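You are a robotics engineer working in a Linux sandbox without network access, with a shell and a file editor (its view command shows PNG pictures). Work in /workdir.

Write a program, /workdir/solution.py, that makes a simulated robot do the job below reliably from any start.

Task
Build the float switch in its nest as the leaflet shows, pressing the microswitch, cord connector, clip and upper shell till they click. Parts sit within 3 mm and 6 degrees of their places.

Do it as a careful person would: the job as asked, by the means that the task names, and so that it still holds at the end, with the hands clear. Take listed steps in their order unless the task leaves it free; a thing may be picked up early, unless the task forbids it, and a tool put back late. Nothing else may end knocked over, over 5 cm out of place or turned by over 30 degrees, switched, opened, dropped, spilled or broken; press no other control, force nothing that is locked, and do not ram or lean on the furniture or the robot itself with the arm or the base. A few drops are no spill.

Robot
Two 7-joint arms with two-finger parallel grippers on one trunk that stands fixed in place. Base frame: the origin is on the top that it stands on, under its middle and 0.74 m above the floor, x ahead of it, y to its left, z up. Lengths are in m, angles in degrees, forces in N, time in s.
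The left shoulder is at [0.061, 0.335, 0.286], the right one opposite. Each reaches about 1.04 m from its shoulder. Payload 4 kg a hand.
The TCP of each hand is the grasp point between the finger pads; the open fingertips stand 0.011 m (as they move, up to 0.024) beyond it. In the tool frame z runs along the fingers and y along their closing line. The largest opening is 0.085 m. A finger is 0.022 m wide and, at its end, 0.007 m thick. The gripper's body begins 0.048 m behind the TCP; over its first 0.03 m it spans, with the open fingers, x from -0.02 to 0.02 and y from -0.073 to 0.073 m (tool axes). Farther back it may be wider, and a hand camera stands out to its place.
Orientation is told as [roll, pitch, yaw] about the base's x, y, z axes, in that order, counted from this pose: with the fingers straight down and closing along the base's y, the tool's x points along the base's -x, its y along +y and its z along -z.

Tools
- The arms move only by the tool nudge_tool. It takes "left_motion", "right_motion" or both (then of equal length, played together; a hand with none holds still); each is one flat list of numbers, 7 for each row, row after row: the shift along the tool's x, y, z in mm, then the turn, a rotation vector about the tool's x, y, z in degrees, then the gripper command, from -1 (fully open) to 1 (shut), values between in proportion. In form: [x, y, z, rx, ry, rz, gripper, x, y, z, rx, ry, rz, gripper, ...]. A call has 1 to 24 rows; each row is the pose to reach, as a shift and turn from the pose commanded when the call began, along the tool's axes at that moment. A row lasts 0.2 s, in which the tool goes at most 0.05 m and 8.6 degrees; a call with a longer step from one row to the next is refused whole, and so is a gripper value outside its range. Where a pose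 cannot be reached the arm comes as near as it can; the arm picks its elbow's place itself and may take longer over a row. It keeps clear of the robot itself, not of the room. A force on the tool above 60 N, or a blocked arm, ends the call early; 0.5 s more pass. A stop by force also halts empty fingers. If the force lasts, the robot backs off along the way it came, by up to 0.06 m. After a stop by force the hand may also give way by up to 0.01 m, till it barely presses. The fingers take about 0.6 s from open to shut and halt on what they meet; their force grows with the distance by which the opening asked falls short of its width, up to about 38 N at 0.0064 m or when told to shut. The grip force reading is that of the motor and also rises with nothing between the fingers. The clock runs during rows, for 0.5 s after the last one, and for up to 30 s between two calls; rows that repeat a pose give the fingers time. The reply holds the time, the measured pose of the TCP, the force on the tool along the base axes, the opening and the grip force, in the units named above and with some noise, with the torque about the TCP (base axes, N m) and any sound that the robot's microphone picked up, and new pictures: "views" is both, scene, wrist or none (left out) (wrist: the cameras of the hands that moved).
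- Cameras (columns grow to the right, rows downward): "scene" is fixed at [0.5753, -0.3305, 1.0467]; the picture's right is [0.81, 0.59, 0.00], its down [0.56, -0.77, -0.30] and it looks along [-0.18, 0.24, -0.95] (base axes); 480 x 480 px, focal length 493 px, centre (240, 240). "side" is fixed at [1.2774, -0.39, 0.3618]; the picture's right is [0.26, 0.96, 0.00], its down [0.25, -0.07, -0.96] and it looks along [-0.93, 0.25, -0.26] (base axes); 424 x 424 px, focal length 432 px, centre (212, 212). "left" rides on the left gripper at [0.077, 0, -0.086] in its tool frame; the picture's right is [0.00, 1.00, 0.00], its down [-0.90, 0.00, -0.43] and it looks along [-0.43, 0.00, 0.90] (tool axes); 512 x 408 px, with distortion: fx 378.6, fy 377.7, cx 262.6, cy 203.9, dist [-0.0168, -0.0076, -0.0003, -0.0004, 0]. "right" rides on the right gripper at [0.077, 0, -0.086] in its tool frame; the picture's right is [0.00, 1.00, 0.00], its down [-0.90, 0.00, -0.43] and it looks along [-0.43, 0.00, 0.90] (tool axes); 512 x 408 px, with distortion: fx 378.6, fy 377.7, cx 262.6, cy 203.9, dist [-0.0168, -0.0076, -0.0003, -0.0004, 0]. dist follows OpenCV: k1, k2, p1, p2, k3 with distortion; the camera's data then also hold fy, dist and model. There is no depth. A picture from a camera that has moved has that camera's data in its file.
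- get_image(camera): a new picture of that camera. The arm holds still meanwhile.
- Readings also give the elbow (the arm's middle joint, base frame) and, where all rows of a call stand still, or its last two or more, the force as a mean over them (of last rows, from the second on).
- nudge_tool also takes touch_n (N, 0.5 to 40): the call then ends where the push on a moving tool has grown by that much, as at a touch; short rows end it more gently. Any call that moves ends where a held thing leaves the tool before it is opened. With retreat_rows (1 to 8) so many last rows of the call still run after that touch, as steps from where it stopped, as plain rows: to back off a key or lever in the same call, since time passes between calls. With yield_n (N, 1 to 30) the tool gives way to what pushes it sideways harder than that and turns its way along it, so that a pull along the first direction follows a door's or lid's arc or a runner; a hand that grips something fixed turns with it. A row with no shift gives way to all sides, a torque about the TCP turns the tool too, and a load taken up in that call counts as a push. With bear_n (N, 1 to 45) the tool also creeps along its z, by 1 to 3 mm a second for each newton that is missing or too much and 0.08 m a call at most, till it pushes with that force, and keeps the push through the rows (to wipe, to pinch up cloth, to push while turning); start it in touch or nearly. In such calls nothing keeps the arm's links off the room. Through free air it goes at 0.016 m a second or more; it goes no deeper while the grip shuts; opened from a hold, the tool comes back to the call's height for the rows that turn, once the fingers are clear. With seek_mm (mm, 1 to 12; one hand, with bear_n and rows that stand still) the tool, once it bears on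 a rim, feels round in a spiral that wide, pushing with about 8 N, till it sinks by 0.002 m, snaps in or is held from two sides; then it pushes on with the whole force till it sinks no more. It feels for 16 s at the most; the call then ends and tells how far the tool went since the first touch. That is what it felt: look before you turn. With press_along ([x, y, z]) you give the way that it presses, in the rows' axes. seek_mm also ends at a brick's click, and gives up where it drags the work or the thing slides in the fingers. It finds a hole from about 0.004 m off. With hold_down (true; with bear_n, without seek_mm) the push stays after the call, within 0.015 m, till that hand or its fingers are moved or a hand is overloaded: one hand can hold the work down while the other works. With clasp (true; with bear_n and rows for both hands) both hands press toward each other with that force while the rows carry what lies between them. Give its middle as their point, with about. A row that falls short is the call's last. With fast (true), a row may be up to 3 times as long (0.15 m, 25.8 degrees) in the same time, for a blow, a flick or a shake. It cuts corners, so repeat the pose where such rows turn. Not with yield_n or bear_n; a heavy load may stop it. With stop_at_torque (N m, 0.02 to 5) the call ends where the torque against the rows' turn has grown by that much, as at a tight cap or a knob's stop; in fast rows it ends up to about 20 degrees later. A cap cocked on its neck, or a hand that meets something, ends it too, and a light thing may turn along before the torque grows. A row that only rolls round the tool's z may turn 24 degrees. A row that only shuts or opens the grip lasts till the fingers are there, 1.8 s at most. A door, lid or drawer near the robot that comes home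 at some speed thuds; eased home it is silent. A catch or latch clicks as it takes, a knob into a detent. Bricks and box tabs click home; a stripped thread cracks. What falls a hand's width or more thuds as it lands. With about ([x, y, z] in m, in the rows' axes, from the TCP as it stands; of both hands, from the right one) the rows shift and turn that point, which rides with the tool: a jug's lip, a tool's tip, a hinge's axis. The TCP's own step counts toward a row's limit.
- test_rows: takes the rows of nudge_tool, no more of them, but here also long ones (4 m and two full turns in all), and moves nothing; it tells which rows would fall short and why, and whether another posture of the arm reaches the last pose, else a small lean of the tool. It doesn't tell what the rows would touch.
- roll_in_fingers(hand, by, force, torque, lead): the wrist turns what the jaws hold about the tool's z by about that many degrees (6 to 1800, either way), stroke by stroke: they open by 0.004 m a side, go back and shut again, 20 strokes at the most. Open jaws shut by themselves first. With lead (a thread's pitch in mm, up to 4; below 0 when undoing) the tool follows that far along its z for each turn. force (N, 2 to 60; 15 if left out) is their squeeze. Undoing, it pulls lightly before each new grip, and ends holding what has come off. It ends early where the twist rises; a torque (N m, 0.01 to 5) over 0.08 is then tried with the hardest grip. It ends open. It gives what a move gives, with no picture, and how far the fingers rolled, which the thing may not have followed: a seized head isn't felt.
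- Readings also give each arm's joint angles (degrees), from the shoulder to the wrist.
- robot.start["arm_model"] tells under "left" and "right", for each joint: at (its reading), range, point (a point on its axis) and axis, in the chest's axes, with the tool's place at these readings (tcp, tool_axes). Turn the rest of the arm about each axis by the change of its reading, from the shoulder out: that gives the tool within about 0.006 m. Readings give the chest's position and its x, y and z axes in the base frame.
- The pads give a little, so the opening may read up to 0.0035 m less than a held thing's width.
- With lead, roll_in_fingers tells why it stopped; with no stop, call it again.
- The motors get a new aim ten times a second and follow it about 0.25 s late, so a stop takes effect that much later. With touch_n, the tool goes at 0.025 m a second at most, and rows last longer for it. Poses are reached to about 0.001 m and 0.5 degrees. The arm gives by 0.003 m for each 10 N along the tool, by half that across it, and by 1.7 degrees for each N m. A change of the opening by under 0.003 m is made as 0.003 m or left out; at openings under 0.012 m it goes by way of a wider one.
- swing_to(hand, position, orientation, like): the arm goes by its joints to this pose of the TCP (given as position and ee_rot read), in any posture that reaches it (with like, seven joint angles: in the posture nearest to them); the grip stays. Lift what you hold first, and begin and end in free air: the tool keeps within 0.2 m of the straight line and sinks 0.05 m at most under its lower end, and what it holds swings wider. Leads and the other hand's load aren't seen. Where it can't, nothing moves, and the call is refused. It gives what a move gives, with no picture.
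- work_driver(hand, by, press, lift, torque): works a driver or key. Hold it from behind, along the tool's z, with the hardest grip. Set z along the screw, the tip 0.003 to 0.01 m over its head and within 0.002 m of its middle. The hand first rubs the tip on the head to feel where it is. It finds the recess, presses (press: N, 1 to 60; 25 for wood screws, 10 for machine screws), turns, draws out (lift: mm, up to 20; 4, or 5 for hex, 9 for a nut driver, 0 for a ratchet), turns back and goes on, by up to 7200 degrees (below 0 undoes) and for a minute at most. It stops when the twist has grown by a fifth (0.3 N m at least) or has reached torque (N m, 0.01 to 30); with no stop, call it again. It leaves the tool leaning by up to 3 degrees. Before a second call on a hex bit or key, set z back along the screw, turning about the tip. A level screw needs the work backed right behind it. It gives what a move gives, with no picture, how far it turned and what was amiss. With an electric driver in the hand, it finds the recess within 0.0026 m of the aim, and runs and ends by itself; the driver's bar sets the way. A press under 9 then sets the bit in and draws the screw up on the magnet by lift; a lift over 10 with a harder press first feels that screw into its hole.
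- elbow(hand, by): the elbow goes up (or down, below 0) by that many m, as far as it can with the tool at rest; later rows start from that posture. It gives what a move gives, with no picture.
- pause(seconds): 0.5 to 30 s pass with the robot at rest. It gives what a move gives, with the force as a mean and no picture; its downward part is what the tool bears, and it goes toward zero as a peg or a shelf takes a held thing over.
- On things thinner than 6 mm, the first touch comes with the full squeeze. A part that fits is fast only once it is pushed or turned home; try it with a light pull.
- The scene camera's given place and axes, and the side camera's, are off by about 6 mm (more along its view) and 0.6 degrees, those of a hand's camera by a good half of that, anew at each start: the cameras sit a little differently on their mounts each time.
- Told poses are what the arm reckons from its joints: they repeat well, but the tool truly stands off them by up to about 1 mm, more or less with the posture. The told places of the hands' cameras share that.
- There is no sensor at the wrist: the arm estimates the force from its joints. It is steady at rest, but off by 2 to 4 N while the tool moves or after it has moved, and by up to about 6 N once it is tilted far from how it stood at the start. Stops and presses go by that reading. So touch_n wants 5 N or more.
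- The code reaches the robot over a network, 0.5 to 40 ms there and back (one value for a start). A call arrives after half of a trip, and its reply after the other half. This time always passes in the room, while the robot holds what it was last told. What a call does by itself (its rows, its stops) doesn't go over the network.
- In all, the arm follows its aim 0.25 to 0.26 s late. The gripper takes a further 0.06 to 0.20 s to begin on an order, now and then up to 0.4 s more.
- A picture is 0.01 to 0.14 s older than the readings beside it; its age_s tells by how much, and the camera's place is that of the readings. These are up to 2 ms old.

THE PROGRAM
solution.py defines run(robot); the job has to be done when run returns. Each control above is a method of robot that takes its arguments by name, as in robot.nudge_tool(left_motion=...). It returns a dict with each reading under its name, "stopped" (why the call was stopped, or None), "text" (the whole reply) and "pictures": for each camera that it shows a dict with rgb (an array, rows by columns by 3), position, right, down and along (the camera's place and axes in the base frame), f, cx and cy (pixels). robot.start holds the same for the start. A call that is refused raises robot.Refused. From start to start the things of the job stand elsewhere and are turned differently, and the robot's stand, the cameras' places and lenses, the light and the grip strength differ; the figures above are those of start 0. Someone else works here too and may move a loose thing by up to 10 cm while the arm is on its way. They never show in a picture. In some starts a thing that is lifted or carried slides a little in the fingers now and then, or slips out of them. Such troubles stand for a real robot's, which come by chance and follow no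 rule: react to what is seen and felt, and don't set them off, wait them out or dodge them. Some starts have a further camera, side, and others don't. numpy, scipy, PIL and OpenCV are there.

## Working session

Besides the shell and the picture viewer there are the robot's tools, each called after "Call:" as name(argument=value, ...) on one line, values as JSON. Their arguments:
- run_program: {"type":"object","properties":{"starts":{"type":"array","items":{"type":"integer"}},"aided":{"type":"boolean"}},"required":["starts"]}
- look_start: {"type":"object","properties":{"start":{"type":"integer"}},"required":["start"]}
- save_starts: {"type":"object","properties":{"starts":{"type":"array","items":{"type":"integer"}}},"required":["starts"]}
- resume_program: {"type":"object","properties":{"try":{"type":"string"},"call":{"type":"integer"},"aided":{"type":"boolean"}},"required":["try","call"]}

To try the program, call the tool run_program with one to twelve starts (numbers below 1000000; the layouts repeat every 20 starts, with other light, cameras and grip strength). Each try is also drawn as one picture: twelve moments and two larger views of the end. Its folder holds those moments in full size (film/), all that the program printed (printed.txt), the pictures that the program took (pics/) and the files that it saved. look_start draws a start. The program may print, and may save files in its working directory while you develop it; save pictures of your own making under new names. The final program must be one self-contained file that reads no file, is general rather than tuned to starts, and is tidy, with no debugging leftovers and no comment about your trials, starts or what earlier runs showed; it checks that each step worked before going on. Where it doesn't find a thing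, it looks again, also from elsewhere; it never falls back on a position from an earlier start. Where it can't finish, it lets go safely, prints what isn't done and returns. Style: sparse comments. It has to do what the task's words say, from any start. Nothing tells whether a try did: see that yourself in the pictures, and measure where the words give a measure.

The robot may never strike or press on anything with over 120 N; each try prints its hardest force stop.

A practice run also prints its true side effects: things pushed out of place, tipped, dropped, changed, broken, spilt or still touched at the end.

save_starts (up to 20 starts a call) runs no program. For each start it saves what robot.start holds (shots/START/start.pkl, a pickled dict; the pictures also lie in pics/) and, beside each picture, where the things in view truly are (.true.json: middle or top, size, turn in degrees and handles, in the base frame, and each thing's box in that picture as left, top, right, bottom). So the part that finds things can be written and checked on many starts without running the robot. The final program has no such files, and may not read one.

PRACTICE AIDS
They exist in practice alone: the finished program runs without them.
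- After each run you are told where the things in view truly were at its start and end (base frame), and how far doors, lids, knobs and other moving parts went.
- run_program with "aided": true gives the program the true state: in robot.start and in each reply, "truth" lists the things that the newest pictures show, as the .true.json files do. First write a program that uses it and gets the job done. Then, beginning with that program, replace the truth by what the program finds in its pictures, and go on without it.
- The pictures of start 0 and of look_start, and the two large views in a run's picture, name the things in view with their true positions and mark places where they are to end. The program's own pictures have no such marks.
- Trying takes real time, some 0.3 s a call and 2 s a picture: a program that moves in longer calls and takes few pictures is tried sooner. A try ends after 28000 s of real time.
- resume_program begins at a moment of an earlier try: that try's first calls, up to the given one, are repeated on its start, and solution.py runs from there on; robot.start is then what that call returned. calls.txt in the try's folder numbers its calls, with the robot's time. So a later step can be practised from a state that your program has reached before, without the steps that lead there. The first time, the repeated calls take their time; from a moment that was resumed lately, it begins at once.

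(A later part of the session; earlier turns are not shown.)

```bash
cd /workdir && cat src/40_arm.py
```

```text
# ---------------------------------------------------------------- arms

def hand_spheres(opening):
    """Spheres (x, y, z, radius in the tool frame) that cover the gripper and its cameras."""
    half = opening / 2
    rows = [(0, 0, -0.125, 0.045), (0, 0, -0.08, 0.043), (0.077, 0, -0.092, 0.028), (0.05, 0, -0.12, 0.025),
            (0.05, 0.025, -0.165, 0.032), (0.05, -0.025, -0.165, 0.032), (-0.05, 0, -0.11, 0.028)]
    for s in (-1, 1):
        rows += [(0, s * (half + 0.005), 0.005, 0.013), (0, s * (half + 0.012), -0.02, 0.017),
                 (0, s * (half * 0.5 + 0.033), -0.055, 0.022)]
    return np.array(rows)


HAND_POINTS = np.vstack([sphere[:3] + sphere[3] * unit(np.array(list(itertools.product((-1, 0, 1), repeat=3))))
                         for sphere in hand_spheres(0)[:7]])
MAST = np.array([(0, 0, 0.03, 0.06), (0.055, 0, 0.09, 0.04), (-0.08, 0, 0.1, 0.05)]
                + [(-0.005 - 0.2 * z, 0, z, 0.035) for z in np.arange(0.1, 0.7, 0.04)])
HEAD = np.array([(-0.1, 0, 0.72, 0.11)])


def gap(a, b):
    """Least distance between two sets of spheres."""
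    return (np.linalg.norm(a[:, None, :3] - b[None, :, :3], axis=2) - a[:, None, 3] - b[None, :, 3]).min()


class Chain:
    """Kinematics of one arm in the base frame."""

    def __init__(self, start, side):
        m = start['arm_model'][side]
        chest = frame(np.array(start['chest axes'], float).T, start['chest position'])
        self.mirror = 1 if side == 'right' else -1
        self.at = np.array(m['at'], float)
        self.low, self.high = np.array(m['range'], float).T
        self.point = apply(chest, m['point'])
        self.axis = unit(np.array(m['axis'], float) @ chest[:3, :3].T)
        self.tool = chest @ frame(Rotation.from_matrix(np.array(m['tool_axes']).T).as_matrix(), m['tcp'])
        self.K = np.array([np.cross(np.eye(3), a) for a in self.axis])
        self.K2 = self.K @ self.K
        self.foot = self.point[0, :2]

    def forward(self, q):
        a = np.radians(q - self.at)[:, None, None]
        steps = np.eye(3) + np.sin(a) * self.K + (1 - np.cos(a)) * self.K2
        R, t = np.eye(3), np.zeros(3)
        pts, axes = np.empty((7, 3)), np.empty((7, 3))
        for i in range(7):
            pts[i], axes[i] = R @ self.point[i] + t, R @ self.axis[i]
            R = R @ steps[i]
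            t = pts[i] - R @ self.point[i]
        return frame(R, t) @ self.tool, pts, axes

    def solve(self, T, swivel=0.0, seed=None):
        """Elbow-up joint angles for a tool pose, with the third joint at swivel; None if out of reach."""
        wrist = T[:3, 3] - 0.3095 * T[:3, 2]
        out = wrist - [*self.foot, self.point[1, 2]]
        span = np.linalg.norm(out)
        if not 0.247 < span < 0.728:
            return None
        if seed is None:
            j1 = self.mirror * math.degrees(math.atan2(out[1], out[0]))
            j4 = 180 - math.degrees(math.acos((0.2758 - span ** 2) / 0.2645))
            j2 = math.degrees(math.acos(out[2] / span) - math.acos((0.0783 + span ** 2) / (0.8416 * span)))
            j7 = wrap(self.mirror * heading(T) - j1)
            seed = [j1, j2, 0, j4, 0, 180 - j2 - j4, j7]
        q = np.array(seed, float)
        free = np.arange(7) != 2
        for _ in range(60):
            q[2] += np.clip(swivel - q[2], -10, 10)
            now, pts, axes = self.forward(q)
            e = np.r_[T[:3, 3] - now[:3, 3], 0.3 * np.radians(rotvec(T @ inv(now)))]
            if np.linalg.norm(e) < 1e-4 and q[2] == swivel:
                q[6] = wrap(q[6])
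                return q if self.within(q) else None
            J = np.vstack([np.cross(axes, now[:3, 3] - pts).T, 0.3 * axes.T])[:, free]
            dq = J.T @ np.linalg.solve(J @ J.T + 2e-5 * np.eye(6), e)
            q[free] += np.degrees(dq * min(1, 0.3 / np.abs(dq).max()))
        return None

    def within(self, q):
        """Whether a posture keeps off the joints' limits and off a straight wrist, where the elbow swings about."""
        margin = np.array([5, 5, 5, 1, 5, 3, 8])
        return bool(np.all(q > self.low + margin) and np.all(q < self.high - margin) and q[5] > 15)

    def spheres(self, q, opening=0.085):
        """Spheres over the base, the links and the hand, and the tool's pose."""
        T, pts, _ = self.forward(q)
        base = np.array([(*self.foot, z, 0.055) for z in np.arange(0.03, 0.32, 0.045)])
        links = [np.c_[np.linspace(pts[a], pts[b], n)[1:], np.full(n - 1, r)]
                 for a, b, n, r in ((1, 3, 9, 0.058), (3, 5, 8, 0.053), (5, 6, 5, 0.046))]
        hand = hand_spheres(opening)
        hand[:, :3] = apply(T, hand[:, :3])
        return base, np.vstack(links), hand, T


class Arm:
    """One arm: its readings, its camera, straight moves of the tool and planned swings."""

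    def __init__(self, cell, side):
        self.cell, self.side = cell, side
        self.chain = Chain(cell.robot.start, side)
        self.command, self.load = -1.0, None
        self.mount, self.calibrated = np.eye(4), False
        self.offset, self.stray, self.gaps = np.zeros(3), np.eye(4), []
        self.aim = self.pose
        self.register(cell.robot.start['pictures'][side])

    def read(self, key):
        return np.array(self.cell.last[f'{self.side}_{key}'], float)

    @property
    def pose(self):
        return shift(*self.read('position') - self.offset) @ turn(*self.read('ee_rot')) @ DOWN

    @property
    def joints(self):
        return self.read('joint angles')

    @property
    def width(self):
        return float(self.read('width'))

    @property
    def other(self):
        return next(a for a in self.cell.arms if a is not self)

    def register(self, picture):
        """Splits what the told TCP and the told camera disagree by into an offset in the room and one on the hand."""
        tool = told_pose(picture) @ inv(CAMERA)
        self.gaps.append(np.c_[np.eye(3), tool[:3, :3], self.read('position') - tool[:3, 3]])
        # While the hand points down, the two can't be told apart in height; the one in the room is small.
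        height = np.clip(np.array(self.gaps)[:, 2, 6].mean(), -0.0003, 0.0012)
        prior = np.diag([0.15, 0.15, 10, 0.3, 0.3, 0.1]) @ np.c_[np.eye(6), [0, 0, height, 0, 0, 0]]
        rows = np.vstack([prior, *self.gaps])
        offset, on_hand = np.split(np.linalg.lstsq(rows[:, :6], rows[:, 6], rcond=None)[0], 2)
        self.aim = shift(*self.offset - offset) @ self.aim
        self.offset, self.stray = offset, inv(CAMERA) @ shift(*on_hand) @ CAMERA

    def look(self):
        picture = self.cell.robot.get_image(camera=self.side)['pictures'][self.side]
        self.register(picture)
        return View(picture, self)

    def calibrate(self):
        """Finds how the camera sits on the hand from its pictures of the finger pads."""
        found = []
        for width in (0.07, 0.055, 0.04, 0.025, 0.06, 0.045, 0.03):
            self.open(width)
            view, pads = self.look(), pad_model(self.width)
            view.fingers = view.fingers[:0]
            hits = matches(view, pads, [view.tool @ shift(z=z * MM) for z in range(-27, 28, 3)], 0.016, level=False)
            T, share = best_of(fit([view], pads, T, (5, 5, 5, 0.35, 0.35, 0.35), view.tool,
                                   spreads=(4, 3, 2, 1.3, 1, 0.8, 0.8)) for _, T in ranked(hits)[:3])
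            mount = inv(CAMERA) @ inv(T) @ view.pose
            note('mount', self.side, mount[:3, 3] / MM, rotvec(mount), share)  # dbg
            if share > 0.45:
                found.append(np.r_[mount[:3, 3], np.radians(rotvec(mount))])
            if len(found) == 4:
                self.mount, self.calibrated = twist(np.median(found, axis=0)), True
                return
        raise Trouble(f'the {self.side} camera does not show its fingers')

    def check(self):
        stopped = self.cell.last['stopped']
        halted = stopped and 'as was asked' not in stopped
        if halted:
            self.aim = self.pose
        if self.load and self.width < max(self.load.width - 0.005, 0.002):
            part, self.load = self.load.part, None
            part.lose(apply(self.pose, (0, 0, 0.02)))
            raise Trouble(f'the {part.name} slipped out of the fingers')
        if halted:
            raise Trouble(stopped)

    def arrive(self):
        """In free air the commanded pose, which rows count from, is near the measured one."""
        off = inv(self.aim) @ self.pose
        if np.linalg.norm(off[:3, 3]) > 0.0018 or np.linalg.norm(rotvec(off)) > 0.9:
            note('NOTE resync', pose_text(off))  # dbg
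            self.aim = self.pose

    def rows(self, poses, **options):
        """Plays poses of the tool; tells whether it ran to the end rather than stopping at a touch."""
        steps = [inv(self.aim) @ T for T in poses]
        flat = [float(v) for D in steps for v in (*D[:3, 3] / MM, *rotvec(D), self.command)]
        stopped = self.cell.call('nudge_tool', **{f'{self.side}_motion': flat}, **options)['stopped']
        passed = [self.aim] + self.through(poses, 0.0001) if stopped else poses[-1:]
        here = self.pose[:3, 3]
        self.aim = min(passed, key=lambda T: np.linalg.norm(T[:3, 3] - here))
        self.check()
        return not stopped

    def through(self, poses, pace):
        """Poses at most a pace apart that lead from the commanded one through some others."""
        steps = []
        for a, b in zip([self.aim, *poses], poses):
            D = inv(a) @ b
            v = np.r_[D[:3, 3], np.radians(rotvec(D))]
            n = max(1, math.ceil(np.linalg.norm(v[:3]) / pace), math.ceil(np.linalg.norm(v[3:]) / 0.1))
            steps += [a @ twist(v * i / n) for i in range(1, n + 1)]
        return steps

    def play(self, poses, pace, **options):
        steps = self.through(poses, pace) + [poses[-1]]
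        return all(self.rows(steps[i:i + 24], **options) for i in range(0, len(steps), 24))

    def rise(self, by, pace=0.02):
        self.play([shift(z=by) @ self.aim], pace)
        self.arrive()

    def rise_clear(self):
        """Takes the fingers and what they hold above everything on the bench."""
        pts = [finger_points(self.width)]
        if self.load:
            pts.append(apply(self.load.pose, self.load.part.model.vertices))
        short = self.cell.headroom() - apply(self.pose, np.vstack(pts))[:, 2].min()
        if short > 0.004:
            self.rise(short)

    def approach(self, T):
        """Goes to a pose through what should be free air."""
        if not self.play([T], 0.005, touch_n=9):
            raise Trouble(f'the {self.side} hand met something on its way')
        self.arrive()

    def feel(self, *poses):
        """Goes slowly through some poses and stops at a touch; tells whether it got to the end."""
        return self.play(poses, 0.001, touch_n=7)

    def open(self, width):
        self.command, self.load = float(np.clip(1 - width / 0.0425, -1, 1)), None
        self.rows([self.aim] * 2)

    def clearance(self, q, opening=0.085, others=None):
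        """Least distance of the arm in a posture from the room, the mast and the other arm."""
        base, links, hand, _ = self.chain.spheres(q, opening)
        body = np.vstack([links, hand])
        others = self.other.joints if others is None else others
        fixed = np.vstack([MAST, HEAD, *self.other.chain.spheres(others)[:3]])
        return min(gap(body, fixed), gap(hand, base), self.cell.room_gap(body))

    def path_clear(self, a, b, floor, opening, need):
        n = max(2, int(np.abs(b - a)[:6].max() / 3), int(abs(b[6] - a[6]) / 12))
        for q in np.linspace(a, b, n + 1)[1:]:
            if self.chain.forward(q)[0][2, 3] < floor or self.clearance(q, opening) < need:
                return False
        return True

    def level_path(self, a, b):
        """Postures between two others that keep the tool's height as on a straight line."""
        za, zb = (self.chain.forward(q)[0][2, 3] for q in (a, b))
        mid = (a + b) / 2
        T = self.chain.forward(mid)[0]
        sag = T[2, 3] - (za + zb) / 2
        if abs(sag) < 0.006 + 0.15 * abs(za - zb) or max(abs(a[2]), abs(b[2])) > 50:
            return [b]
        q = self.chain.solve(shift(z=-sag) @ T, mid[2], mid)
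        return [b] if q is None else self.level_path(a, q) + self.level_path(q, b)

    def route(self, goal, opening):
        start = self.joints
        ends = [self.chain.forward(q)[0] for q in (start, goal)]
        floor = min(T[2, 3] for T in ends) - 0.012
        need = min(0.012, self.clearance(start, opening) - 0.003, self.clearance(goal, opening) - 0.003)

        def through(vias):
            path = [start]
            for q in [*vias, goal]:
                path += self.level_path(path[-1], q)
            ok = all(self.path_clear(a, b, floor, opening, need) for a, b in zip(path, path[1:]))
            return path[1:] if ok else None

        path = through([])
        if path:
            return path
        rng = np.random.default_rng(0)
        for trial in range(400):
            spread = 0.04 + trial * 0.0008
            vias = []
            for share in ([rng.uniform(0.2, 0.8)] if trial % 3 == 0 else [rng.uniform(0, 0.3), rng.uniform(0.7, 1)]):
                q = start + share * (goal - start)
                p = self.chain.forward(q)[0][:3, 3] + rng.normal(size=3) * spread * [1, 1, 0]
                p[2] = max(p[2], floor + 0.012) + max(0, rng.normal() * (spread - 0.06))
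                via = self.chain.solve(shift(*p) @ DOWN @ turn(z=180), float(np.clip(q[2], -40, 40)))
                if via is None:
                    via = self.chain.solve(shift(*p) @ DOWN @ turn(z=90), float(np.clip(q[2], -40, 40)))
                if via is not None:
                    via[6] = (start[6] if share < 0.3 else goal[6]) if len(vias) or share < 0.3 else q[6]
                    vias.append(via)
            if vias and all(self.clearance(q, opening) > need for q in vias):
                path = through(vias)
                if path:
                    return path
        raise Trouble(f'no free way for the {self.side} arm')

    def swing(self, q, splits=2):
        """Goes to a posture by the joints; where that is refused, in two halves."""
        T = self.chain.forward(q)[0]
        rpy = Rotation.from_matrix((T @ DOWN)[:3, :3]).as_euler('xyz', degrees=True)
        try:
            self.cell.call('swing_to', hand=self.side, position=(T[:3, 3] + self.offset).tolist(),
                           orientation=rpy.tolist(), like=q.tolist())
        except self.cell.robot.Refused:
            if not splits:
                raise
            self.swing((self.joints + q) / 2, splits - 1)
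            return self.swing(q, splits - 1)
        self.aim = T
        self.arrive()
        self.check()

    def posture(self, poses, opening=0.085, need=0.008, others=None):
        """Joint angles for the first pose, with an elbow that suits all of the poses, and a cost."""
        cost = None
        for swivel in (0, 20, -20, 40, -40):
            qs = []
            for T in poses:
                q = self.chain.solve(T, swivel, qs[-1] if qs else None)
                if q is None or (qs and abs(q[6] - qs[-1][6]) > 90):
                    break
                qs.append(q)
            else:
                room = min(self.clearance(q, opening, others) for q in qs)
                if room > need:
                    return qs[0], abs(swivel) / 40 + max(0, 0.04 - room) / 0.02
                cost = math.inf
        return None, cost

    def rests(self):
        """Folded postures that hold the hand high."""
        turns = (30, 60, 5) if self.side == 'left' else (-55, -20, 10)
        return [np.array([j1, -6, 0, 66, 0, 108, np.clip(self.joints[6], -150, 150)]) for j1 in turns]

    def go(self, goal):
        if np.abs(goal - self.joints).max() > 1.5:
            self.rise_clear()
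            for q in self.route(goal, max(self.width, 0.03)):
                self.swing(q)

    def park(self):
        if self.pose[2, 3] < 0.5:
            self.go(next((q for q in self.rests() if self.clearance(q) > 0.02), self.rests()[0]))
```

```bash
cd /workdir && cat src/50_cell.py
```

```text
# ---------------------------------------------------------------- the bench and what is on it

NEST = Model(nest_solids())
BOLTS = Model([loft([level(circle(x, y, 5, 6), z) for z in (7, 12)]) for x in (-71, 81) for y in (-41, 41)])
SEAT = shift(z=0.008)
SHEET = Model([box(-215, 215, -3, 300, -1, 0)])
SHEET_SLOPE = 63.2
AHEAD = shift(0.35, -0.15)
LOOKOUTS = ((0, 0), (0.22, 0.08), (-0.22, 0.08), (0.2, -0.2), (-0.2, -0.2), (0, 0.1), (0, -0.15))


def on_bench(pose):
    return lean(pose) < 1.5 and pose[2, 3] < 0.003


class Relief:
    """How high some triangles stand over each millimetre of the bench, with a margin round them."""
    CORNER, SIZE = np.array([-0.5, -1.0]), 1700

    def __init__(self, faces):
        heights, tops = np.zeros((self.SIZE, self.SIZE), np.float32), faces[..., 2].max(1)
        for k in np.argsort(tops):
            cv2.fillConvexPoly(heights, self.cells(faces[k]), float(tops[k]))
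        self.heights = cv2.dilate(heights, cv2.getStructuringElement(cv2.MORPH_ELLIPSE, (5, 5)))

    def cells(self, pts):
        return np.clip(np.round((pts[:, :2] - self.CORNER) / MM), 0, self.SIZE - 1).astype(np.int32)

    def under(self, pts):
        column, row = self.cells(pts).T
        return self.heights[row, column]

    def room(self, pts):
        """The least height of some points over it."""
        return (pts[:, 2] - self.under(pts)).min()


class Cell:
    """The robot, and where the nest, the leaflet and the parts were last seen."""

    def __init__(self, robot):
        self.robot, self.last, self.clicks = robot, robot.start, 0
        self.arms = [Arm(self, 'right'), Arm(self, 'left')]
        self.parts, self.built = leaflet_parts(), []
        self.nest = self.surveyed = self.leaflet = self.scene_fix = self.charts = None

    def call(self, name, **arguments):
        self.last = getattr(self.robot, name)(**arguments)
        trace(self, name, arguments)  # dbg
        self.clicks += sum(line.count('snap') + line.count('click')
                           for line in self.last['text'].splitlines() if line.startswith('heard'))
        return self.last

    def room_gap(self, spheres):
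        """Least distance of spheres from the leaflet and the wall behind it."""
        z, radius = spheres[:, 2], spheres[:, 3]
        if self.leaflet is None:
            return (z - radius - 0.24).min()
        across, depth, _ = apply(inv(self.leaflet), spheres[:, :3]).T
        slope = math.radians(SHEET_SLOPE)
        sheet = np.max([z * math.cos(slope) - depth * math.sin(slope), z - 0.27, np.abs(across) - 0.22], axis=0)
        back = self.nest[:2, 1] * np.sign(self.nest[:2, 1] @ self.leaflet[:2, 1])
        wall = max(self.leaflet[:2, 3] @ back + 0.2, *(arm.chain.foot @ back + 0.11 for arm in self.arms))
        return (np.minimum(sheet, wall - spheres[:, :2] @ back) - radius).min()

    def relief(self, leave):
        """The nest and all parts but one."""
        faces = [NEST.faces(self.nest), BOLTS.faces(self.nest)]
        for part in self.parts:
            if part is not leave and part.pose is not None:
                faces.append(part.model.faces(part.pose))
            elif part is not leave and part.spot is not None:
                drum = loft([level(circle(0, 0, 0.7 * part.radius / MM), z) for z in (0, part.model.high[2] / MM)])
                faces.append(Model([drum]).faces(shift(*part.spot)))
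        return Relief(np.vstack(faces))

    def top(self):
        """The height of what is built."""
        return max([NEST.high[2]] + [part.pose[2, 3] + part.model.high[2] for part in self.built])

    def headroom(self):
        """The height at which the fingers and their load pass over everything."""
        return max(self.top(), 0.029) + 0.025 + 0.025 * any(part.astray for part in self.parts)

    def body(self, viewer=None):
        """Spheres over the robot, but for the arm that holds the camera."""
        spheres = [MAST]
        for arm in self.arms:
            spheres += arm.chain.spheres(arm.joints, arm.width)[:1 if arm is viewer else 3]
        return np.vstack(spheres)

    def covers(self, leave=None):
        """The faces of the nest and of what is built in it."""
        return [NEST.faces(self.nest)] + [part.model.faces(part.pose) for part in self.built if part is not leave]

    def chart(self, view):
        fixed = [] if self.leaflet is None else [SHEET.faces(self.leaflet @ turn(x=SHEET_SLOPE)), *self.covers()]
        return Chart(view, self.body(view.arm) if view.body is None else view.body, fixed)

    def reach(self, arm, poses, opening):
        """A posture for the first of some poses, its cost, and where the other arm is to rest."""
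        other = arm.other
        rests = ([other.joints] if other.pose[2, 3] > 0.5 else []) + other.rests()
        for k, rest in enumerate(rests):
            if other.clearance(rest, others=arm.rests()[0]) > 0.01:
                q, cost = arm.posture(poses, opening, others=rest)
                if q is not None:
                    return q, cost + 0.3 * k, rest
                if cost is None:
                    break
        return None, math.inf, None

    def bring(self, arm, q, rest):
        if np.abs(arm.other.joints - rest)[:6].max() > 2:
            if arm.other.clearance(rest) < 0.01:
                arm.park()
            arm.other.go(rest)
        arm.go(q)
        if not arm.calibrated:
            arm.calibrate()

    def look_at(self, spot, height=0.07, after=None):
        """A picture of a place by the hand that gets there most easily; after a view, from another side."""
        options = []
        for arm in [after.arm] if after else self.arms:
            out = unit(np.r_[spot[:2] - arm.chain.foot, 0])
            for extra, back, tilt in ((0, 0, 0), (0, 0.04, 8), (0.03, 0.07, 20), (0.06, -0.06, -15), (0.08, 0.12, 32)):
                tip = shift(*spot * [1, 1, 0] - back * out + (height + extra) * UP)
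                lean_out = twist(np.r_[0, 0, 0, math.radians(tilt) * np.cross(out, UP)])
                found = []
                for yaw in heading(arm.pose @ DOWN) + (np.arange(90, 271, 45) if after else np.arange(0, 360, 45)):
                    T = tip @ lean_out @ turn(z=yaw) @ DOWN @ shift(0.4 * (height - 0.07), 0, -0.02)
                    q, cost, rest = self.reach(arm, [T], 0.07)
                    if q is not None:
                        travel = np.abs(q - arm.joints).max() / 90 + 0.5 * (arm.other.pose[2, 3] < 0.5)
                        found.append((cost + travel + abs(tilt) / 4, arm, q, rest))
                options += found
                if found:
                    break
        if not options:
            raise Trouble('no hand camera can get there')
        _, arm, q, rest = min(options, key=lambda option: option[0])
        self.bring(arm, q, rest)
        if arm.width < 0.02:
            arm.open(0.06)
        return arm.look()

    def overviews(self):
        """Pictures of the bench: the scene camera's, then a hand camera's from high over one place after another."""
        for arm in self.arms:
            arm.park()
        view = View(self.robot.get_image(camera='scene')['pictures']['scene'])
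        view.told, view.body = self.scene_fix @ view.told, self.body()
        yield view
        for x, y in LOOKOUTS:
            try:
                view = self.look_at(apply(AHEAD if self.nest is None else self.nest, (x, y, 0)), 0.3)
            except Trouble:
                continue
            view.body = self.body(view.arm)
            yield view

    def survey(self):
        """Finds the nest, the leaflet and the parts."""
        for arm in self.arms:
            if arm.pose[2, 3] < 0.35:
                arm.rise(0.36 - arm.pose[2, 3], pace=0.03)
        self.nest = self.leaflet = None
        self.scene_fix, views, charts = np.eye(4), [], []
        for view in self.overviews():
            views.append(view)
            charts.append(self.chart(view))
            if self.nest is None:
                rough, score = charts[-1].nest()
                note('nest', pose_text(rough), score)  # dbg
                if score < 0.62:
                    continue
                self.nest, by_scene = rough, view.arm is None
            leaflet, score, source = best_of((*chart.leaflet(self.nest), chart) for chart in charts)
            note('leaflet', pose_text(leaflet), score)  # dbg
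            if score > 0.7 - 0.05 * len(views):
                self.leaflet = leaflet
                if self.measure_nest():
                    break
                self.nest = self.leaflet = None
        else:
            raise Trouble('the nest and the leaflet are not to be seen')
        if by_scene:
            self.scene_fix = shift(*(self.nest - rough)[:2, 3])
            views[0].told = self.scene_fix @ views[0].told
        if source is charts[0]:
            self.leaflet = self.scene_fix @ self.leaflet
        self.charts = [self.chart(view) for view in views]
        for part in self.parts:
            spots = sorted((spot for chart in self.charts for spot in chart.spots(part)), key=lambda spot: spot[0])
            part.spot = next((spot for misfit, spot in spots if misfit < 2), None)
            note('spot', part.name, part.spot, [round(m, 1) for m, _ in spots[:3]])  # dbg

    def measure_nest(self):
        """Takes a close look at the nest; tells whether it is there."""
        view, found = self.look_at(self.nest[:3, 3], 0.1), []
        for way in (0, 180):
            _, T = ranked(matches(view, NEST, [self.nest @ turn(z=way + a) for a in range(-6, 7, 2)], 0.03))[0]
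            found.append(refine(view, NEST, T, 0.015, (4, 4, 1, 0.1, 0.1, 2), yaws=range(-4, 5, 2)))
        self.nest, share = best_of(found)
        self.surveyed = self.nest
        note('nest', pose_text(self.nest), share, [round(s, 2) for _, s in found])  # dbg
        return share > 0.45

    def home(self, part):
        """Where a part belongs, going by the built part that it sits in."""
        shell, cage, home = self.parts[0], self.parts[3], self.nest @ SEAT @ part.place
        base = cage if part.name in ('striker', 'steel ball', 'clip') else shell
        return home if part is base else upright(base.pose @ inv(base.place) @ part.place, home[2, 3])

    def in_place(self, part, pose):
        """Whether a pose is a part's place, or just above it."""
        off = min((inv(self.home(part)) @ pose @ turn(z=a) for a in part.turns), key=lambda T: abs(heading(T)))
        square = part.round or np.linalg.norm(rotvec(off)) < 4.5
        return square and np.linalg.norm(off[:2, 3]) < 0.0024 and -0.002 < off[2, 3] < 0.0035

    def sits(self, view, part):
        """Whether a picture shows a part in its place."""
        self.update(view)
        T, share = fit([view], part.model, self.home(part), (1.5, 1.5, 1.5, 2, 2, 2), others=self.covers(part))
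        note('built', part.name, pose_text(inv(self.home(part)) @ T), share, truth_text(self, part))  # dbg
        return (share > (0.3 if part.round else 0.42) and self.in_place(part, T)
                and not backward(view, part, T, share, self.covers(part)))

    def look_into(self, part, after=None):
        return self.look_at(self.home(part)[:3, 3], self.top() + 0.04, after)

    def update(self, view):
        """Measures the nest again, and the shell and the cage, which have some play."""
        load = view.arm.load
        hand = [load.part.model.faces(view.tool @ load.pose)] if load else []
        sigma, others = (1.5, 1.5, 0.7, 0.05, 0.05, 0.5), self.covers()[1:] + hand
        near = fit([view], NEST, self.nest, sigma, others=others)
        afresh = refine(view, NEST, self.surveyed, 0.006, sigma, others, yaws=(-1, 0, 1))
        nest, share = afresh if afresh[1] > near[1] + 0.03 else near
        text = 'nest moved %s %.2f' % (pose_text(inv(self.nest) @ nest), share)  # dbg
        moved = upright(nest, nest[2, 3]) @ inv(self.nest) if share > 0.45 else np.eye(4)
        self.nest = moved @ self.nest
        for part in self.built:
            part.pose = moved @ part.pose
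        for k, part in enumerate(self.built):
            if part.name in ('lower shell', 'ball cage'):
                T, share = fit([view], part.model, part.pose, (0.7, 0.7, 0.1, 0.05, 0.05, 0.7),
                               others=self.covers(part) + hand, spreads=(2, 1.5, 1, 0.8))
                text += ' / %s %s %.2f' % (part.name, pose_text(inv(self.home(part)) @ T), share)  # dbg
                if share > 0.42:
                    moved = upright(T, part.pose[2, 3]) @ inv(part.pose)
                    for later in self.built[k:]:
                        later.pose = moved @ later.pose
        note(text)  # dbg

    def track(self, view, part, reach):
        """Measures a part again that should be where it was."""
        T, share = refine(view, part.model, part.pose, reach, FLAT if on_bench(part.pose) else (2, 2, 0.7, 1, 1, 3))
        note('track', pose_text(T), share)  # dbg
        if share < 0.7 * part.least or backward(view, part, T, share):
            part.astray |= part.misses > 1
            raise Trouble(f'the {part.name} is not as it was seen')
        part.pose = frame(part.pose[:3, :3], T[:3, 3]) if part.round else T

    def recognise(self, view, chart, part, spot):
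        """The pose of a part that stands on the bench within 2 cm of a spot, or None."""
        yaws = [0] if part.round else range(0, 360 // len(part.turns), 8)
        found = []
        for _, T in ranked(matches(view, part.model, [shift(*spot[:2]) @ turn(z=yaw) for yaw in yaws], 0.02)):
            if len(found) < 4 and all(abs(wrap(heading(T) - heading(tried))) > 20 for tried, _ in found):
                found.append(refine(view, part.model, T, 0.006, FLAT, yaws=(0, -4, 4)))
        T, share = best_of(found + [refine(view, part.model, best_of(found)[0] @ part.half_turn, 0.003, FLAT)])
        misfit = chart.mismatch(part, apply(T, part.model.middle))
        note('recognise', part.name, share, pose_text(T), 'colour', misfit)  # dbg
        if share < part.least or misfit > (25 if share > 0.65 else 9):
            return None
        return shift(*T[:3, 3]) if part.round else T

    def places(self, part):
        """Where to look for a part: where it was, then wherever a fresh overview shows something like it."""
        if part.spot is not None:
            yield part.spot
        for limit in (2.5, 6):
            for view in self.overviews():
                yield from [spot for misfit, spot in self.chart(view).spots(part)[:3] if misfit < limit]
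            part.astray = True
            yield self.nest[:3, 3]

    def find(self, part):
        """Measures where a part lies, and the parts that stand close by."""
        part.pose = None
        for spot in self.places(part):
            view = self.look_at(spot, 0.1 if part.astray else 0.07)
            chart = self.chart(view)
            if part.astray:
                poses = [self.recognise_astray(view, part)]
            else:
                poses = (self.recognise(view, chart, part, s) for s in [s for _, s in chart.spots(part)[:2]] + [spot])
            part.pose = next((T for T in poses if T is not None), None)
            if part.pose is not None:
                part.spot = apply(part.pose, part.model.middle) * [1, 1, 0]
                for other in self.parts:
                    if other is not part and other not in self.built:
                        self.notice(view, chart, other, part)
                return
        part.steps += 3
        raise Trouble(f'the {part.name} is nowhere to be seen')

    def notice(self, view, chart, other, part):
        for misfit, spot in chart.spots(other)[:1]:
            if misfit < 3 and part.radius < np.linalg.norm(spot - part.spot) < part.radius + other.radius + 0.04:
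                T = self.recognise(view, chart, other, spot)
                if T is not None and np.linalg.norm(T[:3, 3] - part.spot) > part.radius:
                    other.pose, other.spot = T, T[:3, 3]

    def guesses(self, view, chart, part, relief):
        """Ways in which a part may lie on the bench or the nest, going by one picture; the likeliest first."""
        over_nest = apply(self.nest, [(x * MM, y * MM, 0) for x in range(-75, 90, 40) for y in (-40, 0, 40)])
        over_nest[:, 2] = 0.7 * relief.under(over_nest)
        spots = [spot for _, spot in chart.spots(part)[:3]] + list(over_nest[view.inside(view.project(over_nest), 20)])
        hits = [hit for spot in spots
                for hit in matches(view, part.model, [shift(*spot) @ T for T in part.lies()], 0.025)]
        note('guesses', part.name, [round(s, 2) for s, _ in ranked(hits)[:8]])  # dbg
        return part.distinct(ranked((score * self.vacancy(part, T), T) for score, T in hits if score > 1.5), 16, 25)

    def vacancy(self, part, T):
        """The trust in a pose of a part, which is less where another part was seen."""
        middle = apply(T, part.model.middle)
        taken = any(np.linalg.norm((middle - other.spot)[:2]) < other.radius + 0.004
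                    for other in self.parts if other is not part and other.spot is not None)
        return 0.7 if taken else 1.0

    def misfit(self, view, bench, part, T):
        """How far a picture's colour is from a part's where that would show."""
        colour = surface_colour(view, part.model, T, self.covers()) - bench
        return part.mismatch(colour, in_nest=np.linalg.norm((T - self.nest)[:2, 3]) < 0.07)

    def judge(self, views, bench, part, T, trust):
        """A pose with its score and with the share of its edges that two views show, each times the trust in it."""
        score, share = agreement(views, part.model, T, self.covers())
        possible = self.misfit(views[0], bench, part, T) < 25 and apply(T, part.model.vertices)[:, 2].min() > -0.004
        note('   judge', 'score', score, 'share', share, 'colour', self.misfit(views[0], bench, part, T), trust, (apply(T, part.model.middle) / MM).round(1), 'yaw', heading(T), 'lean', lean(T)) if VERBOSE else 0  # dbg
        trust *= self.vacancy(part, T) * possible
        return T, score * trust, share * trust

    def askew(self, view, part):
        """The pose in which a picture shows a part lying on its place, as a list of one or none."""
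        middle = shift(*part.model.middle)
        poses = [self.home(part) @ middle @ shift(z=0.003) @ turn(*by) @ inv(middle)
                 for by in itertools.product([0] if part.round else range(-20, 21, 10), repeat=3)]
        hits = ranked(matches(view, part.model, poses, 0.006, self.covers()))[:4]
        T, share = best_of(settle([view], part, T, self.covers()) for _, T in hits)
        note('askew', pose_text(inv(self.home(part)) @ T), share)  # dbg
        return [T] if share > 0.5 else []

    def recognise_astray(self, view, part):
        """The pose of a part that may lie anyhow, from a picture and a second one from another side; or None."""
        chart, model, relief = self.chart(view), part.model, self.relief(part)
        landed = []
        if self.misfit(view, chart.bench, part, self.home(part)) < 15:
            if self.sits(view, part) and self.sits(self.look_into(part, after=view), part):
                return self.home(part)
            landed = self.askew(view, part)
        known = [(NEST, self.nest)] + [(other.model, other.pose) for other in self.built]
        sifted = [sift(view, part, chart.bench, known)]
        guesses = landed + self.guesses(sifted[0], chart, part, relief)
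        if not guesses:
            return None
        views, found = [view, self.look_at(apply(guesses[0], model.middle), 0.1, after=view)], [(None, 0, 0)]
        for T in guesses:
            ray = apply(T, model.middle) - view.pose[:3, 3]
            T = shift(*-ray * apply(T, model.vertices)[:, 2].min() / ray[2]) @ T
            if not relief.under(apply(T, [model.middle]))[0]:
                T, _ = refine(view, model, T, 0.003, FLAT, self.covers(), yaws=(0, -4, 4))
                T, _ = fit(views, model, T, FLAT, shift(*T[:3, 3]), self.covers())
                found.append(self.judge(views, chart.bench, part, T, 1.0))
        sifted.append(sift(views[1], part, chart.bench, known))
        tried = []
        for middle in (apply(T, model.middle) for T in guesses):
            if best_of(found)[2] < 0.5 and len(tried) < 2 and all(np.linalg.norm(middle - p) > 0.02 for p in tried):
                tried.append(middle)
                for T in landed * (len(tried) == 1) + tumble(sifted, part, middle):
                    T, _ = settle(views, part, T, self.covers())
                    propped = relief.under(apply(T, model.vertices)).any()
                    found.append(self.judge(views, chart.bench, part, T, 0.9 if propped else 0.7))
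        T, _, share = best_of(found)
        note('astray', part.name, 'score', _, 'share', share, *([] if T is None else [(apply(T, model.middle) / MM).round(1), 'yaw', heading(T), 'lean', lean(T)]), truth_world(part))  # dbg
        if share < 0.9 * part.least:
            return None
        if part.flip is None:
            return shift(*T[:3, 3]) if part.round else T
        note('print', [print_shows(v, S) for S in (T, T @ part.flip) for v in views])  # dbg
        return max((T, T @ part.flip),
                   key=lambda S: 0.02 * S[:3, 2] @ part.top + part.printed * sum(print_shows(v, S) for v in views))
```

```bash
cd /workdir && cat src/60_build.py
```

```text
# ---------------------------------------------------------------- handling

# The fingers come down a stand's z and close along its y. Lie is how the part is to be set down; None means fitted.
Grip = collections.namedtuple('Grip', 'pose stand width top height limit tilt lie')
Grasp = collections.namedtuple('Grasp', 'cost arm posture rest grip hold opening')
TILTS = sorted(itertools.product(range(-32, 33, 8), range(-18, 19, 6)), key=lambda t: abs(t[0]) + 2.5 * abs(t[1]))
SEATED = 0.0035
WIDEST = 0.07
BENT = 32  # an elbow angle that leaves some reach to spare
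STEPS = 16


class Load:
    """A part in the fingers, with its pose in the tool; another pose has to fit proof times better to be believed."""

    def __init__(self, part, grip, pose):
        self.part, self.width, self.lie, self.pose, self.skew = part, grip.width, grip.lie, pose, np.eye(4)
        self.pads, self.picked = shift(z=tip_reach(grip.width) - 0.004), grip.pose
        self.slide, self.proof, self.landings = np.eye(4), 1.33, 0

    def measure(self, view, guesses, others=()):
        """The pose as a picture alone has it, and the share of the edges found."""
        sigma = (2, 0.3, 2, 0.3, 0.1 if self.part.round else 5, 0.7)
        pads = view.tool @ self.pads
        T, share = best_of(fit([view], self.part.model, view.tool @ T, sigma, pads, others) for T in guesses)
        return inv(view.tool) @ T, share

    def follow(self, view, others):
        """Measures it again, with the skew of the first such measurement taken out; tells whether it has slid."""
        model, was = self.part.model, self.skew @ self.pose
        _, kept = fit([view], model, view.tool @ was, (0.1,) * 6, others=others, spreads=(1, 1))
        swung = [view.tool @ self.pads @ turn(y=a) @ inv(self.pads) @ was
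                 for a in ([0] if self.part.round else range(-32, 33, 4))]
        hits = [inv(view.tool) @ T for _, T in ranked(matches(view, model, swung, 0.008, others, level=False))[:3]]
        sunk = [shift(z=z * MM) @ inv(slide) @ was for slide in (np.eye(4), self.slide) for z in range(-1, 4)]
        now, share = self.measure(view, sunk + [shift(y=(was - T)[1, 3]) @ T for T in hits], others)
        moved = np.percentile(np.abs(np.r_[0, Edges(view, model, view.tool @ was, 0).moved(view.tool @ now)]), 90)
        note('in hand', pose_text(inv(was) @ now), 'kept', kept, 'free', share, 'px', moved, view.arm.width)  # dbg
        slid = share > max(self.proof * kept, 0.3) and moved > 1.2
        if slid:
            note('SLID', pose_text(inv(was) @ now), 'kept', kept, 'free', share, 'px', moved, truth_text(view.arm.cell, self.part))  # dbg
            self.pose, self.slide, self.proof = inv(self.skew) @ now, now @ inv(was), min(self.proof, 1.15)
        return slid


def stand_in(part, across, up):
    """A frame under a part's middle with y and z along two directions in it, and the part's width and height there."""
    R = frame(np.array([np.cross(across, up), across, up]).T)
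    pts = apply(inv(R), part.model.vertices)
    low, high = pts.min(0), pts.max(0)
    return R @ shift(*(low + high)[:2] / 2, low[2]), *(high - low)[1:]


def grips(part, pose):
    """Groups of grips on a part, the best group first."""
    poses = [pose @ turn(z=spin) for spin in (part.turns if part.round else [0])]
    usual, sky = (shift(part.grip_x), part.width, part.model.high[2]), pose[2, :3]
    if on_bench(pose):
        yield [Grip(T, *usual, part.grip_z, part.grip_limit, (0, 0), None) for T in poses]
    if lean(pose) < 45:
        for tilt in TILTS:
            yield [Grip(T, *usual, 0.004, part.grip_limit, tilt, np.eye(4)) for T in poses]
        ways = [] if part.round else [(axis, UP) for axis in np.eye(3)[:2]]
    else:
        axis = np.cross(sky, UP) if lean(pose) < 150 else np.cross(sky, [0, 1, 0] if part.radius < 0.035 else [1, 0, 0])
        ways = [(unit(axis), sky), (np.cross(unit(axis), sky), sky)]
        stand, width, top = stand_in(part, *ways[0])
        for by in (lean(pose) if lean(pose) < 100 else lean(pose) - 90) - np.array([0, 12, 24]):
            yield [Grip(pose, stand, width, top, 0.001, top / 2, (tilt, 0), inv(stand @ turn(y=by)))
                   for tilt in range(0, 61, 6) if abs(by - tilt) <= 60 and width < WIDEST]
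    for tilt in TILTS:
        stands = [stand_in(part, *way) for way in ways]
        yield [Grip(pose, stand, width, top, 0.001, top - 0.003, tilt, inv(stand))
               for stand, width, top in stands if width < WIDEST]


class Builder:
    """Takes up the parts and fits them, one after the other."""

    def __init__(self, robot):
        self.cell, self.shunned = Cell(robot), []

    def holds(self, grip, relief):
        """The tool's poses in a grip's stand that keep the hand off everything else, with an opening and a cost."""
        reach, stand = tip_reach(grip.width), grip.pose @ grip.stand
        for flip in (0, 180):
            # From over its narrow end, a shell hides the nest from the camera.
            blind = flip and grip.width > 0.05
            tip = turn(x=grip.tilt[1], y=grip.tilt[0]) @ turn(z=flip) @ DOWN
            for spare, along in ((0.016, 0), (0.008, 0), (0.008, -0.004), (0.008, 0.004)):
                hold = shift(along, 0, grip.height) @ tip @ shift(z=-reach)
                hand = np.vstack([finger_points(grip.width), finger_points(grip.width + spare), HAND_POINTS])
                hold = shift(z=max(0, 0.001 - relief.room(apply(stand @ hold, hand)))) @ hold
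                pads = apply(hold, [(x, s * grip.width / 2, reach) for s in SIDES for x in (-0.006, 0.006)])
                if pads[:, 2].reshape(2, 2).min(1).max() <= grip.limit:
                    yield hold, grip.width + spare, 0.5 * (spare < 0.016) + 0.5 * (along != 0) + 3 * blind
                    break

    def grasps(self, part, group, relief):
        cell = self.cell
        for grip in group:
            for (hold, opening, cost), arm in itertools.product(self.holds(grip, relief), cell.arms):
                q, strain, rest = cell.reach(arm, self.column(grip.pose @ grip.stand @ hold), opening)
                if q is None:
                    continue
                cost += strain + np.abs(q - arm.joints).max() / 200
                if grip.lie is None:
                    ends = self.deliveries(arm, part, inv(grip.stand @ hold), q)
                    cost += min((end[0] for end in ends), default=math.inf)
                else:
                    set_down = grip.lie @ grip.stand @ hold
                    tips, hand = (apply(set_down, pts)[:, 2].min() for pts in (finger_points(grip.width), HAND_POINTS))
                    cost += math.inf if hand < tips + 0.004 else abs(lean(set_down @ DOWN) - lean(hold @ DOWN)) / 30
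                if cost < math.inf:
                    yield Grasp(cost, arm, q, rest, grip, hold, opening)

    def deliveries(self, arm, part, held, start):
        """Ways to bring a held part over its place: cost, posture, the other arm's rest, its pose in the tool."""
        for held in (held, held @ turn(z=180))[:len(part.turns)]:
            q, cost, rest = self.cell.reach(arm, self.column(self.cell.home(part) @ inv(held)), part.width + 0.01)
            if q is not None:
                yield cost + np.abs(q - start).max() / 200, q, rest, held

    def column(self, T):
        """A pose of the tool with the one above it from which it is approached."""
        return [shift(z=max(self.cell.headroom() + 0.035 - T[2, 3], 0.03)) @ T, T]

    def choose_grasp(self, part):
        """The best grasp; after each miss, the next best."""
        relief = self.cell.relief(part)
        grasps = (grasp for group in grips(part, part.pose)
                  for grasp in sorted(self.grasps(part, group, relief), key=lambda grasp: grasp.cost))
        options = list(itertools.islice(grasps, part.misses + 1))
        if not options:
            part.lose(part.spot)
            raise Trouble(f'no hand can get at the {part.name}')
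        return options[-1]

    def pick(self, part):
        """Lifts a part from where it was found; gives the arm."""
        cell = self.cell
        _, arm, posture, rest, grip, hold, opening = self.choose_grasp(part)
        note('grasp', grip.tilt, grip.lie is None, arm.side, 'width', grip.width, 'lie', None if grip.lie is None else lean(grip.lie))  # dbg
        part.pose, misses = grip.pose, part.misses
        part.misses += 1
        cell.bring(arm, posture, rest)
        arm.open(opening)
        cell.track(arm.look(), part, 0.006)
        above = grip.top + 0.006 - apply(hold, finger_points(opening))[:, 2].min()
        arm.approach(part.pose @ grip.stand @ shift(z=above) @ hold)
        cell.track(arm.look(), part, 0.003)
        free = arm.play([part.pose @ grip.stand @ hold], 0.002, touch_n=7)
        if free:
            arm.open(0)
        if not free or abs(arm.width - grip.width) > (0.0035 if grip.lie is None else 0.0075):
            arm.open(opening)
            part.lose(part.spot)
            raise Trouble(f'the fingers did not close on the {part.name}')
        view = arm.look()
        middle = grip.stand @ shift(z=grip.top / 2)
        centred = inv(view.tool) @ part.pose @ middle
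        centred[1, 3] = 0
        sigma = (1, 0.5, 0.2, 0.5 + abs(grip.tilt[1]) / 2, 0.5, 0.1 if part.round else 3)
        T, _ = fit([view], part.model, view.tool @ centred @ inv(middle), sigma, view.tool @ centred, cell.covers())
        load = arm.load = Load(part, grip._replace(width=arm.width), inv(view.tool) @ T)
        load.skew = load.measure(view, [load.pose], cell.covers())[0] @ inv(load.pose)
        note('gripped', pose_text(T), _, 'width', arm.width, 'in hand', pose_text(grip.stand @ hold @ load.pose))  # dbg
        part.pose, part.spot, part.loose = None, None, part.press is not None
        arm.rise_clear()
        part.astray, part.misses = False, misses * (grip.lie is None)
        self.watch(arm)
        return arm

    def watch(self, arm):
        """Looks whether a part that is to be fitted has slid in the fingers."""
        if arm.load.lie is None:
            arm.load.follow(arm.look(), self.cell.covers())

    def free_places(self, part, relief):
        """Spots of clear bench round the nest."""
        cell = self.cell
        for chart in cell.charts:
            odd, seen = chart.band(chart.odd, 0, part.radius + 0.02)
            for spot in chart.pts[::12, ::12][((odd[..., 0] < 0.01) & (seen > 0.98))[::12, ::12]] * [1, 1, 0]:
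                around = level(np.vstack([circle(*spot[:2], r) for r in np.linspace(0.01, part.radius + 0.025, 5)]), 0)
                if (np.linalg.norm(spot - cell.nest[:3, 3]) < 0.3 and not relief.under(around).any()
                        and all(np.linalg.norm(spot - used) > berth for used, berth in self.shunned)):
                    yield spot

    def resting_place(self, arm):
        """A pose on the bench from which the held part can be taken well, and the way there."""
        cell, load, part = self.cell, arm.load, arm.load.part
        relief = cell.relief(part)
        lies = [part.model.resting(T) for T in (np.eye(4) if load.lie is None else load.lie, load.picked)]
        spots = sorted(self.free_places(part, relief),
                       key=lambda p: np.linalg.norm(p - arm.pose[:3, 3]) + np.linalg.norm(p - cell.nest[:3, 3]) / 2)
        for lie, limit, spot, yaw in itertools.product(lies, (1.5, 4, math.inf), spots[:120], (0, 180, 90, 270)):
            pose = shift(*spot) @ turn(z=heading(cell.nest) + yaw) @ lie
            q, cost, rest = cell.reach(arm, self.column(pose @ inv(load.pose)), load.width + 0.01)
            if cost < limit and relief.room(apply(pose @ inv(load.pose), HAND_POINTS)) > 0:
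                grasps = self.grasps(part, next(grips(part, pose)), relief)
                if limit > 4 or any(grasp.cost + cost < limit + 1 and grasp.posture[3] > BENT for grasp in grasps):
                    return pose, q, rest
        raise Trouble(f'no room for the {part.name}')

    def set_down(self, arm):
        """Puts the held part on the bench."""
        cell, load, part = self.cell, arm.load, arm.load.part
        pose, q, rest = self.resting_place(arm)
        note('set down at', pose_text(pose))  # dbg
        spot = apply(pose, part.model.middle) * [1, 1, 0]
        self.shunned.append((spot, 0.06))
        cell.bring(arm, q, rest)
        self.watch(arm)
        load.landings += 1
        tips = max(0, -apply(pose @ inv(load.pose), finger_points(load.width))[:, 2].min())
        arm.approach(shift(z=tips + 0.012) @ pose @ inv(load.pose))
        self.watch(arm)
        arm.feel(*(shift(z=z) @ pose @ inv(load.pose) for z in (tips + 0.006, -0.002)))
        early = (arm.pose @ load.pose - pose)[2, 3] > tips + 0.005
        if early and load.landings < 2:
            raise Trouble(f'something lies under the {part.name}')
        self.shunned[-1] = spot, 0.015
        arm.open(load.width + 0.012)
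        part.spot, part.top, part.astray = spot, pose[:3, 2], early or load.lie is not None

    def proud(self, part, pose):
        """How far the highest corner of a part's foot stands above its place."""
        (x0, y0, _), (x1, y1, _) = part.model.low, part.model.high
        return apply(pose, level(oblong(x0, x1, y0, y1) * 0.9, 0))[:, 2].max() - self.cell.home(part)[2, 3]

    def insert(self, arm):
        """Lowers the held part into its place and lets go of it there."""
        cell, load, part = self.cell, arm.load, arm.load.part
        options = list(self.deliveries(arm, part, load.pose, arm.joints))
        if not options:
            raise Trouble(f'the {part.name} is held the wrong way for the nest')
        _, q, rest, load.pose = min(options, key=lambda option: option[0])
        cell.bring(arm, q, rest)
        above = cell.top() + 0.003 - cell.home(part)[2, 3]
        depth = 0.0075 if part.round else -0.002 if part.press is None else -0.0005
        for dx, dy in ((0, 0), (0, 0), (0.7, 0), (-0.7, 0), (0, 0.7), (0, -0.7), (1.4, 0), (-1.4, 0)):
            for look in range(4):
                view = arm.look()
                slid = load.follow(view, cell.covers())
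                cell.update(view)
                goal = cell.home(part) @ shift(dx * MM, dy * MM)
                note('hover error', pose_text(inv(goal) @ view.tool @ load.pose))  # dbg
                arm.approach(goal @ shift(part.entry, 0, above) @ inv(load.pose))
                if look and not slid:
                    break
            way, clicks = [(part.entry, 0.005), (0, 0.0025)] * bool(part.entry) + [(0, depth)], cell.clicks
            arm.feel(*(goal @ shift(x, 0, z) @ inv(load.pose) for x, z in way))
            self.watch(arm)
            proud = self.proud(part, arm.pose @ load.pose)
            note('down', pose_text(inv(goal) @ arm.pose @ load.pose), arm.read('contact_force'), 'proud', proud / MM)  # dbg
            part.loose &= cell.clicks == clicks
            if proud < SEATED + max(depth, 0) or cell.clicks > clicks:
                break
            load.proof = 1.1
            arm.rise(above - proud + 0.005)
        else:
            part.misses += 1
            raise Trouble(f'the {part.name} does not go in')
        arm.open(load.width + 0.007)
        part.pose = cell.home(part)
        cell.built.append(part)
        arm.rise(0.035)
        self.inspect(arm.look(), part)

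    def inspect(self, view, part):
        """Checks that a part sits in its place, if need be from a second side."""
        cell = self.cell
        if not cell.sits(view, part) and not cell.sits(cell.look_into(part, after=view), part):
            cell.built.remove(part)
            part.lose(part.pose[:3, 3])
            raise Trouble(f'the {part.name} does not sit in its place')

    def press(self, arm, part):
        """Pushes a part down with the shut fingertips, harder and harder, till it clicks."""
        cell, clicks = self.cell, self.cell.clicks
        arm.open(0)
        tool = upright(arm.pose @ DOWN) @ DOWN
        tool[:3, 3] = apply(part.pose, part.press) + tip_reach(0) * UP
        # The arm gives outward under load. The slant cancels that and keeps the loose parts from being jerked about.
        way = -UP - 0.35 * unit(np.r_[tool[:2, 3] - arm.chain.foot, 0]) - 0.1 * cell.nest[:3, 0]
        arm.approach(shift(*-0.007 * way) @ tool)
        idle = arm.read('contact_force')[2]
        with contextlib.suppress(Trouble):
            arm.feel(shift(*0.004 * way) @ tool)
            note('press touch', pose_text(inv(tool) @ arm.pose), arm.read('contact_force'))  # dbg
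            for depth in np.arange(0.01, 0.05, 0.003):
                if cell.clicks > clicks or arm.read('contact_force')[2] - idle > 50:
                    break
                arm.play([shift(*depth * way) @ tool], 0.003)
                note('push', depth, arm.read('contact_force'), pose_text(inv(tool) @ arm.pose))  # dbg
        part.loose = cell.clicks == clicks
        arm.play([shift(*-0.004 * way) @ tool], 0.005)
        arm.rise(0.03)
        arm.open(0.06)
        if part.loose:
            self.take_out(arm, part)

    def take_out(self, arm, part):
        """Puts a part that does not click back on the bench; one that could be upside down is taken to be so."""
        self.inspect(arm.look(), part)
        self.cell.built.remove(part)
        part.spot, part.astray = part.pose[:3, 3] * [1, 1, 0], True
        if part.flip is not None:
            part.pose = part.pose @ part.flip
        note('TROUBLE no click', part.name)  # dbg
        self.set_down(self.pick(part))

    def clear_away(self, arm):
        """Sets down a part that has been in the nest, and checks the loose part that it may have moved there."""
        self.set_down(arm)
        for part in self.cell.built[-1:]:
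            if part.press is None:
                self.inspect(self.cell.look_into(part), part)

    def step(self, part):
        """Takes a part one step toward being fitted, from whatever state things are in."""
        cell = self.cell
        holder = next((arm for arm in cell.arms if arm.load), None)
        if holder:
            self.clear_away(holder)
        elif part in cell.built:
            view = cell.look_into(part)
            self.inspect(view, part)
            self.press(view.arm, part)
        else:
            cell.find(part)
            if cell.in_place(part, part.pose):
                part.pose, part.astray = cell.home(part), False
                cell.built.append(part)
                return
            in_nest = np.linalg.norm(part.spot - cell.nest[:3, 3]) < 0.06
            arm = self.pick(part)
            if arm.load.lie is None:
                self.insert(arm)
                if part.loose:
                    self.press(arm, part)
            elif in_nest:
                self.clear_away(arm)
            else:
                self.set_down(arm)

    def undone(self):
        return [part for part in self.cell.parts if part.loose or part not in self.cell.built]

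    def attempt(self, action, *arguments):
        try:
            action(*arguments)
            return True
        except (Trouble, ValueError, self.cell.robot.Refused) as trouble:
            note('TROUBLE', repr(trouble), self.cell.last['time'], len(self.cell.robot.log))  # dbg
            print(f'Trouble: {trouble}')
            return False

    def let_go(self, arm):
        """Lowers what the hand holds till it touches, and opens."""
        arm.feel(shift(z=0.01 - arm.pose[2, 3]) @ arm.aim)
        arm.open(arm.load.width + 0.012)

    def withdraw(self):
        for arm in self.cell.arms:
            if arm.load and not self.attempt(self.set_down, arm) and arm.load:
                self.attempt(self.let_go, arm)
        for arm in sorted(self.cell.arms, key=lambda arm: arm.pose[2, 3]):
            self.attempt(arm.park)

    def build(self):
        if self.attempt(self.cell.survey) or self.attempt(self.cell.survey):
            while self.undone() and (part := self.undone()[0]).steps < STEPS:
                note('=====', part.name, self.cell.last['time'], len(self.cell.robot.log))  # dbg
                part.steps += 1
                self.attempt(self.step, part)

    def run(self):
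        try:
            self.build()
        finally:
            self.withdraw()
        if self.undone():
            print('Not done:', ', '.join(part.name for part in self.undone()))
        else:
            print('The float switch is built.')
            note('ALL DONE')  # dbg


def run(robot):
    Builder(robot).run()
```

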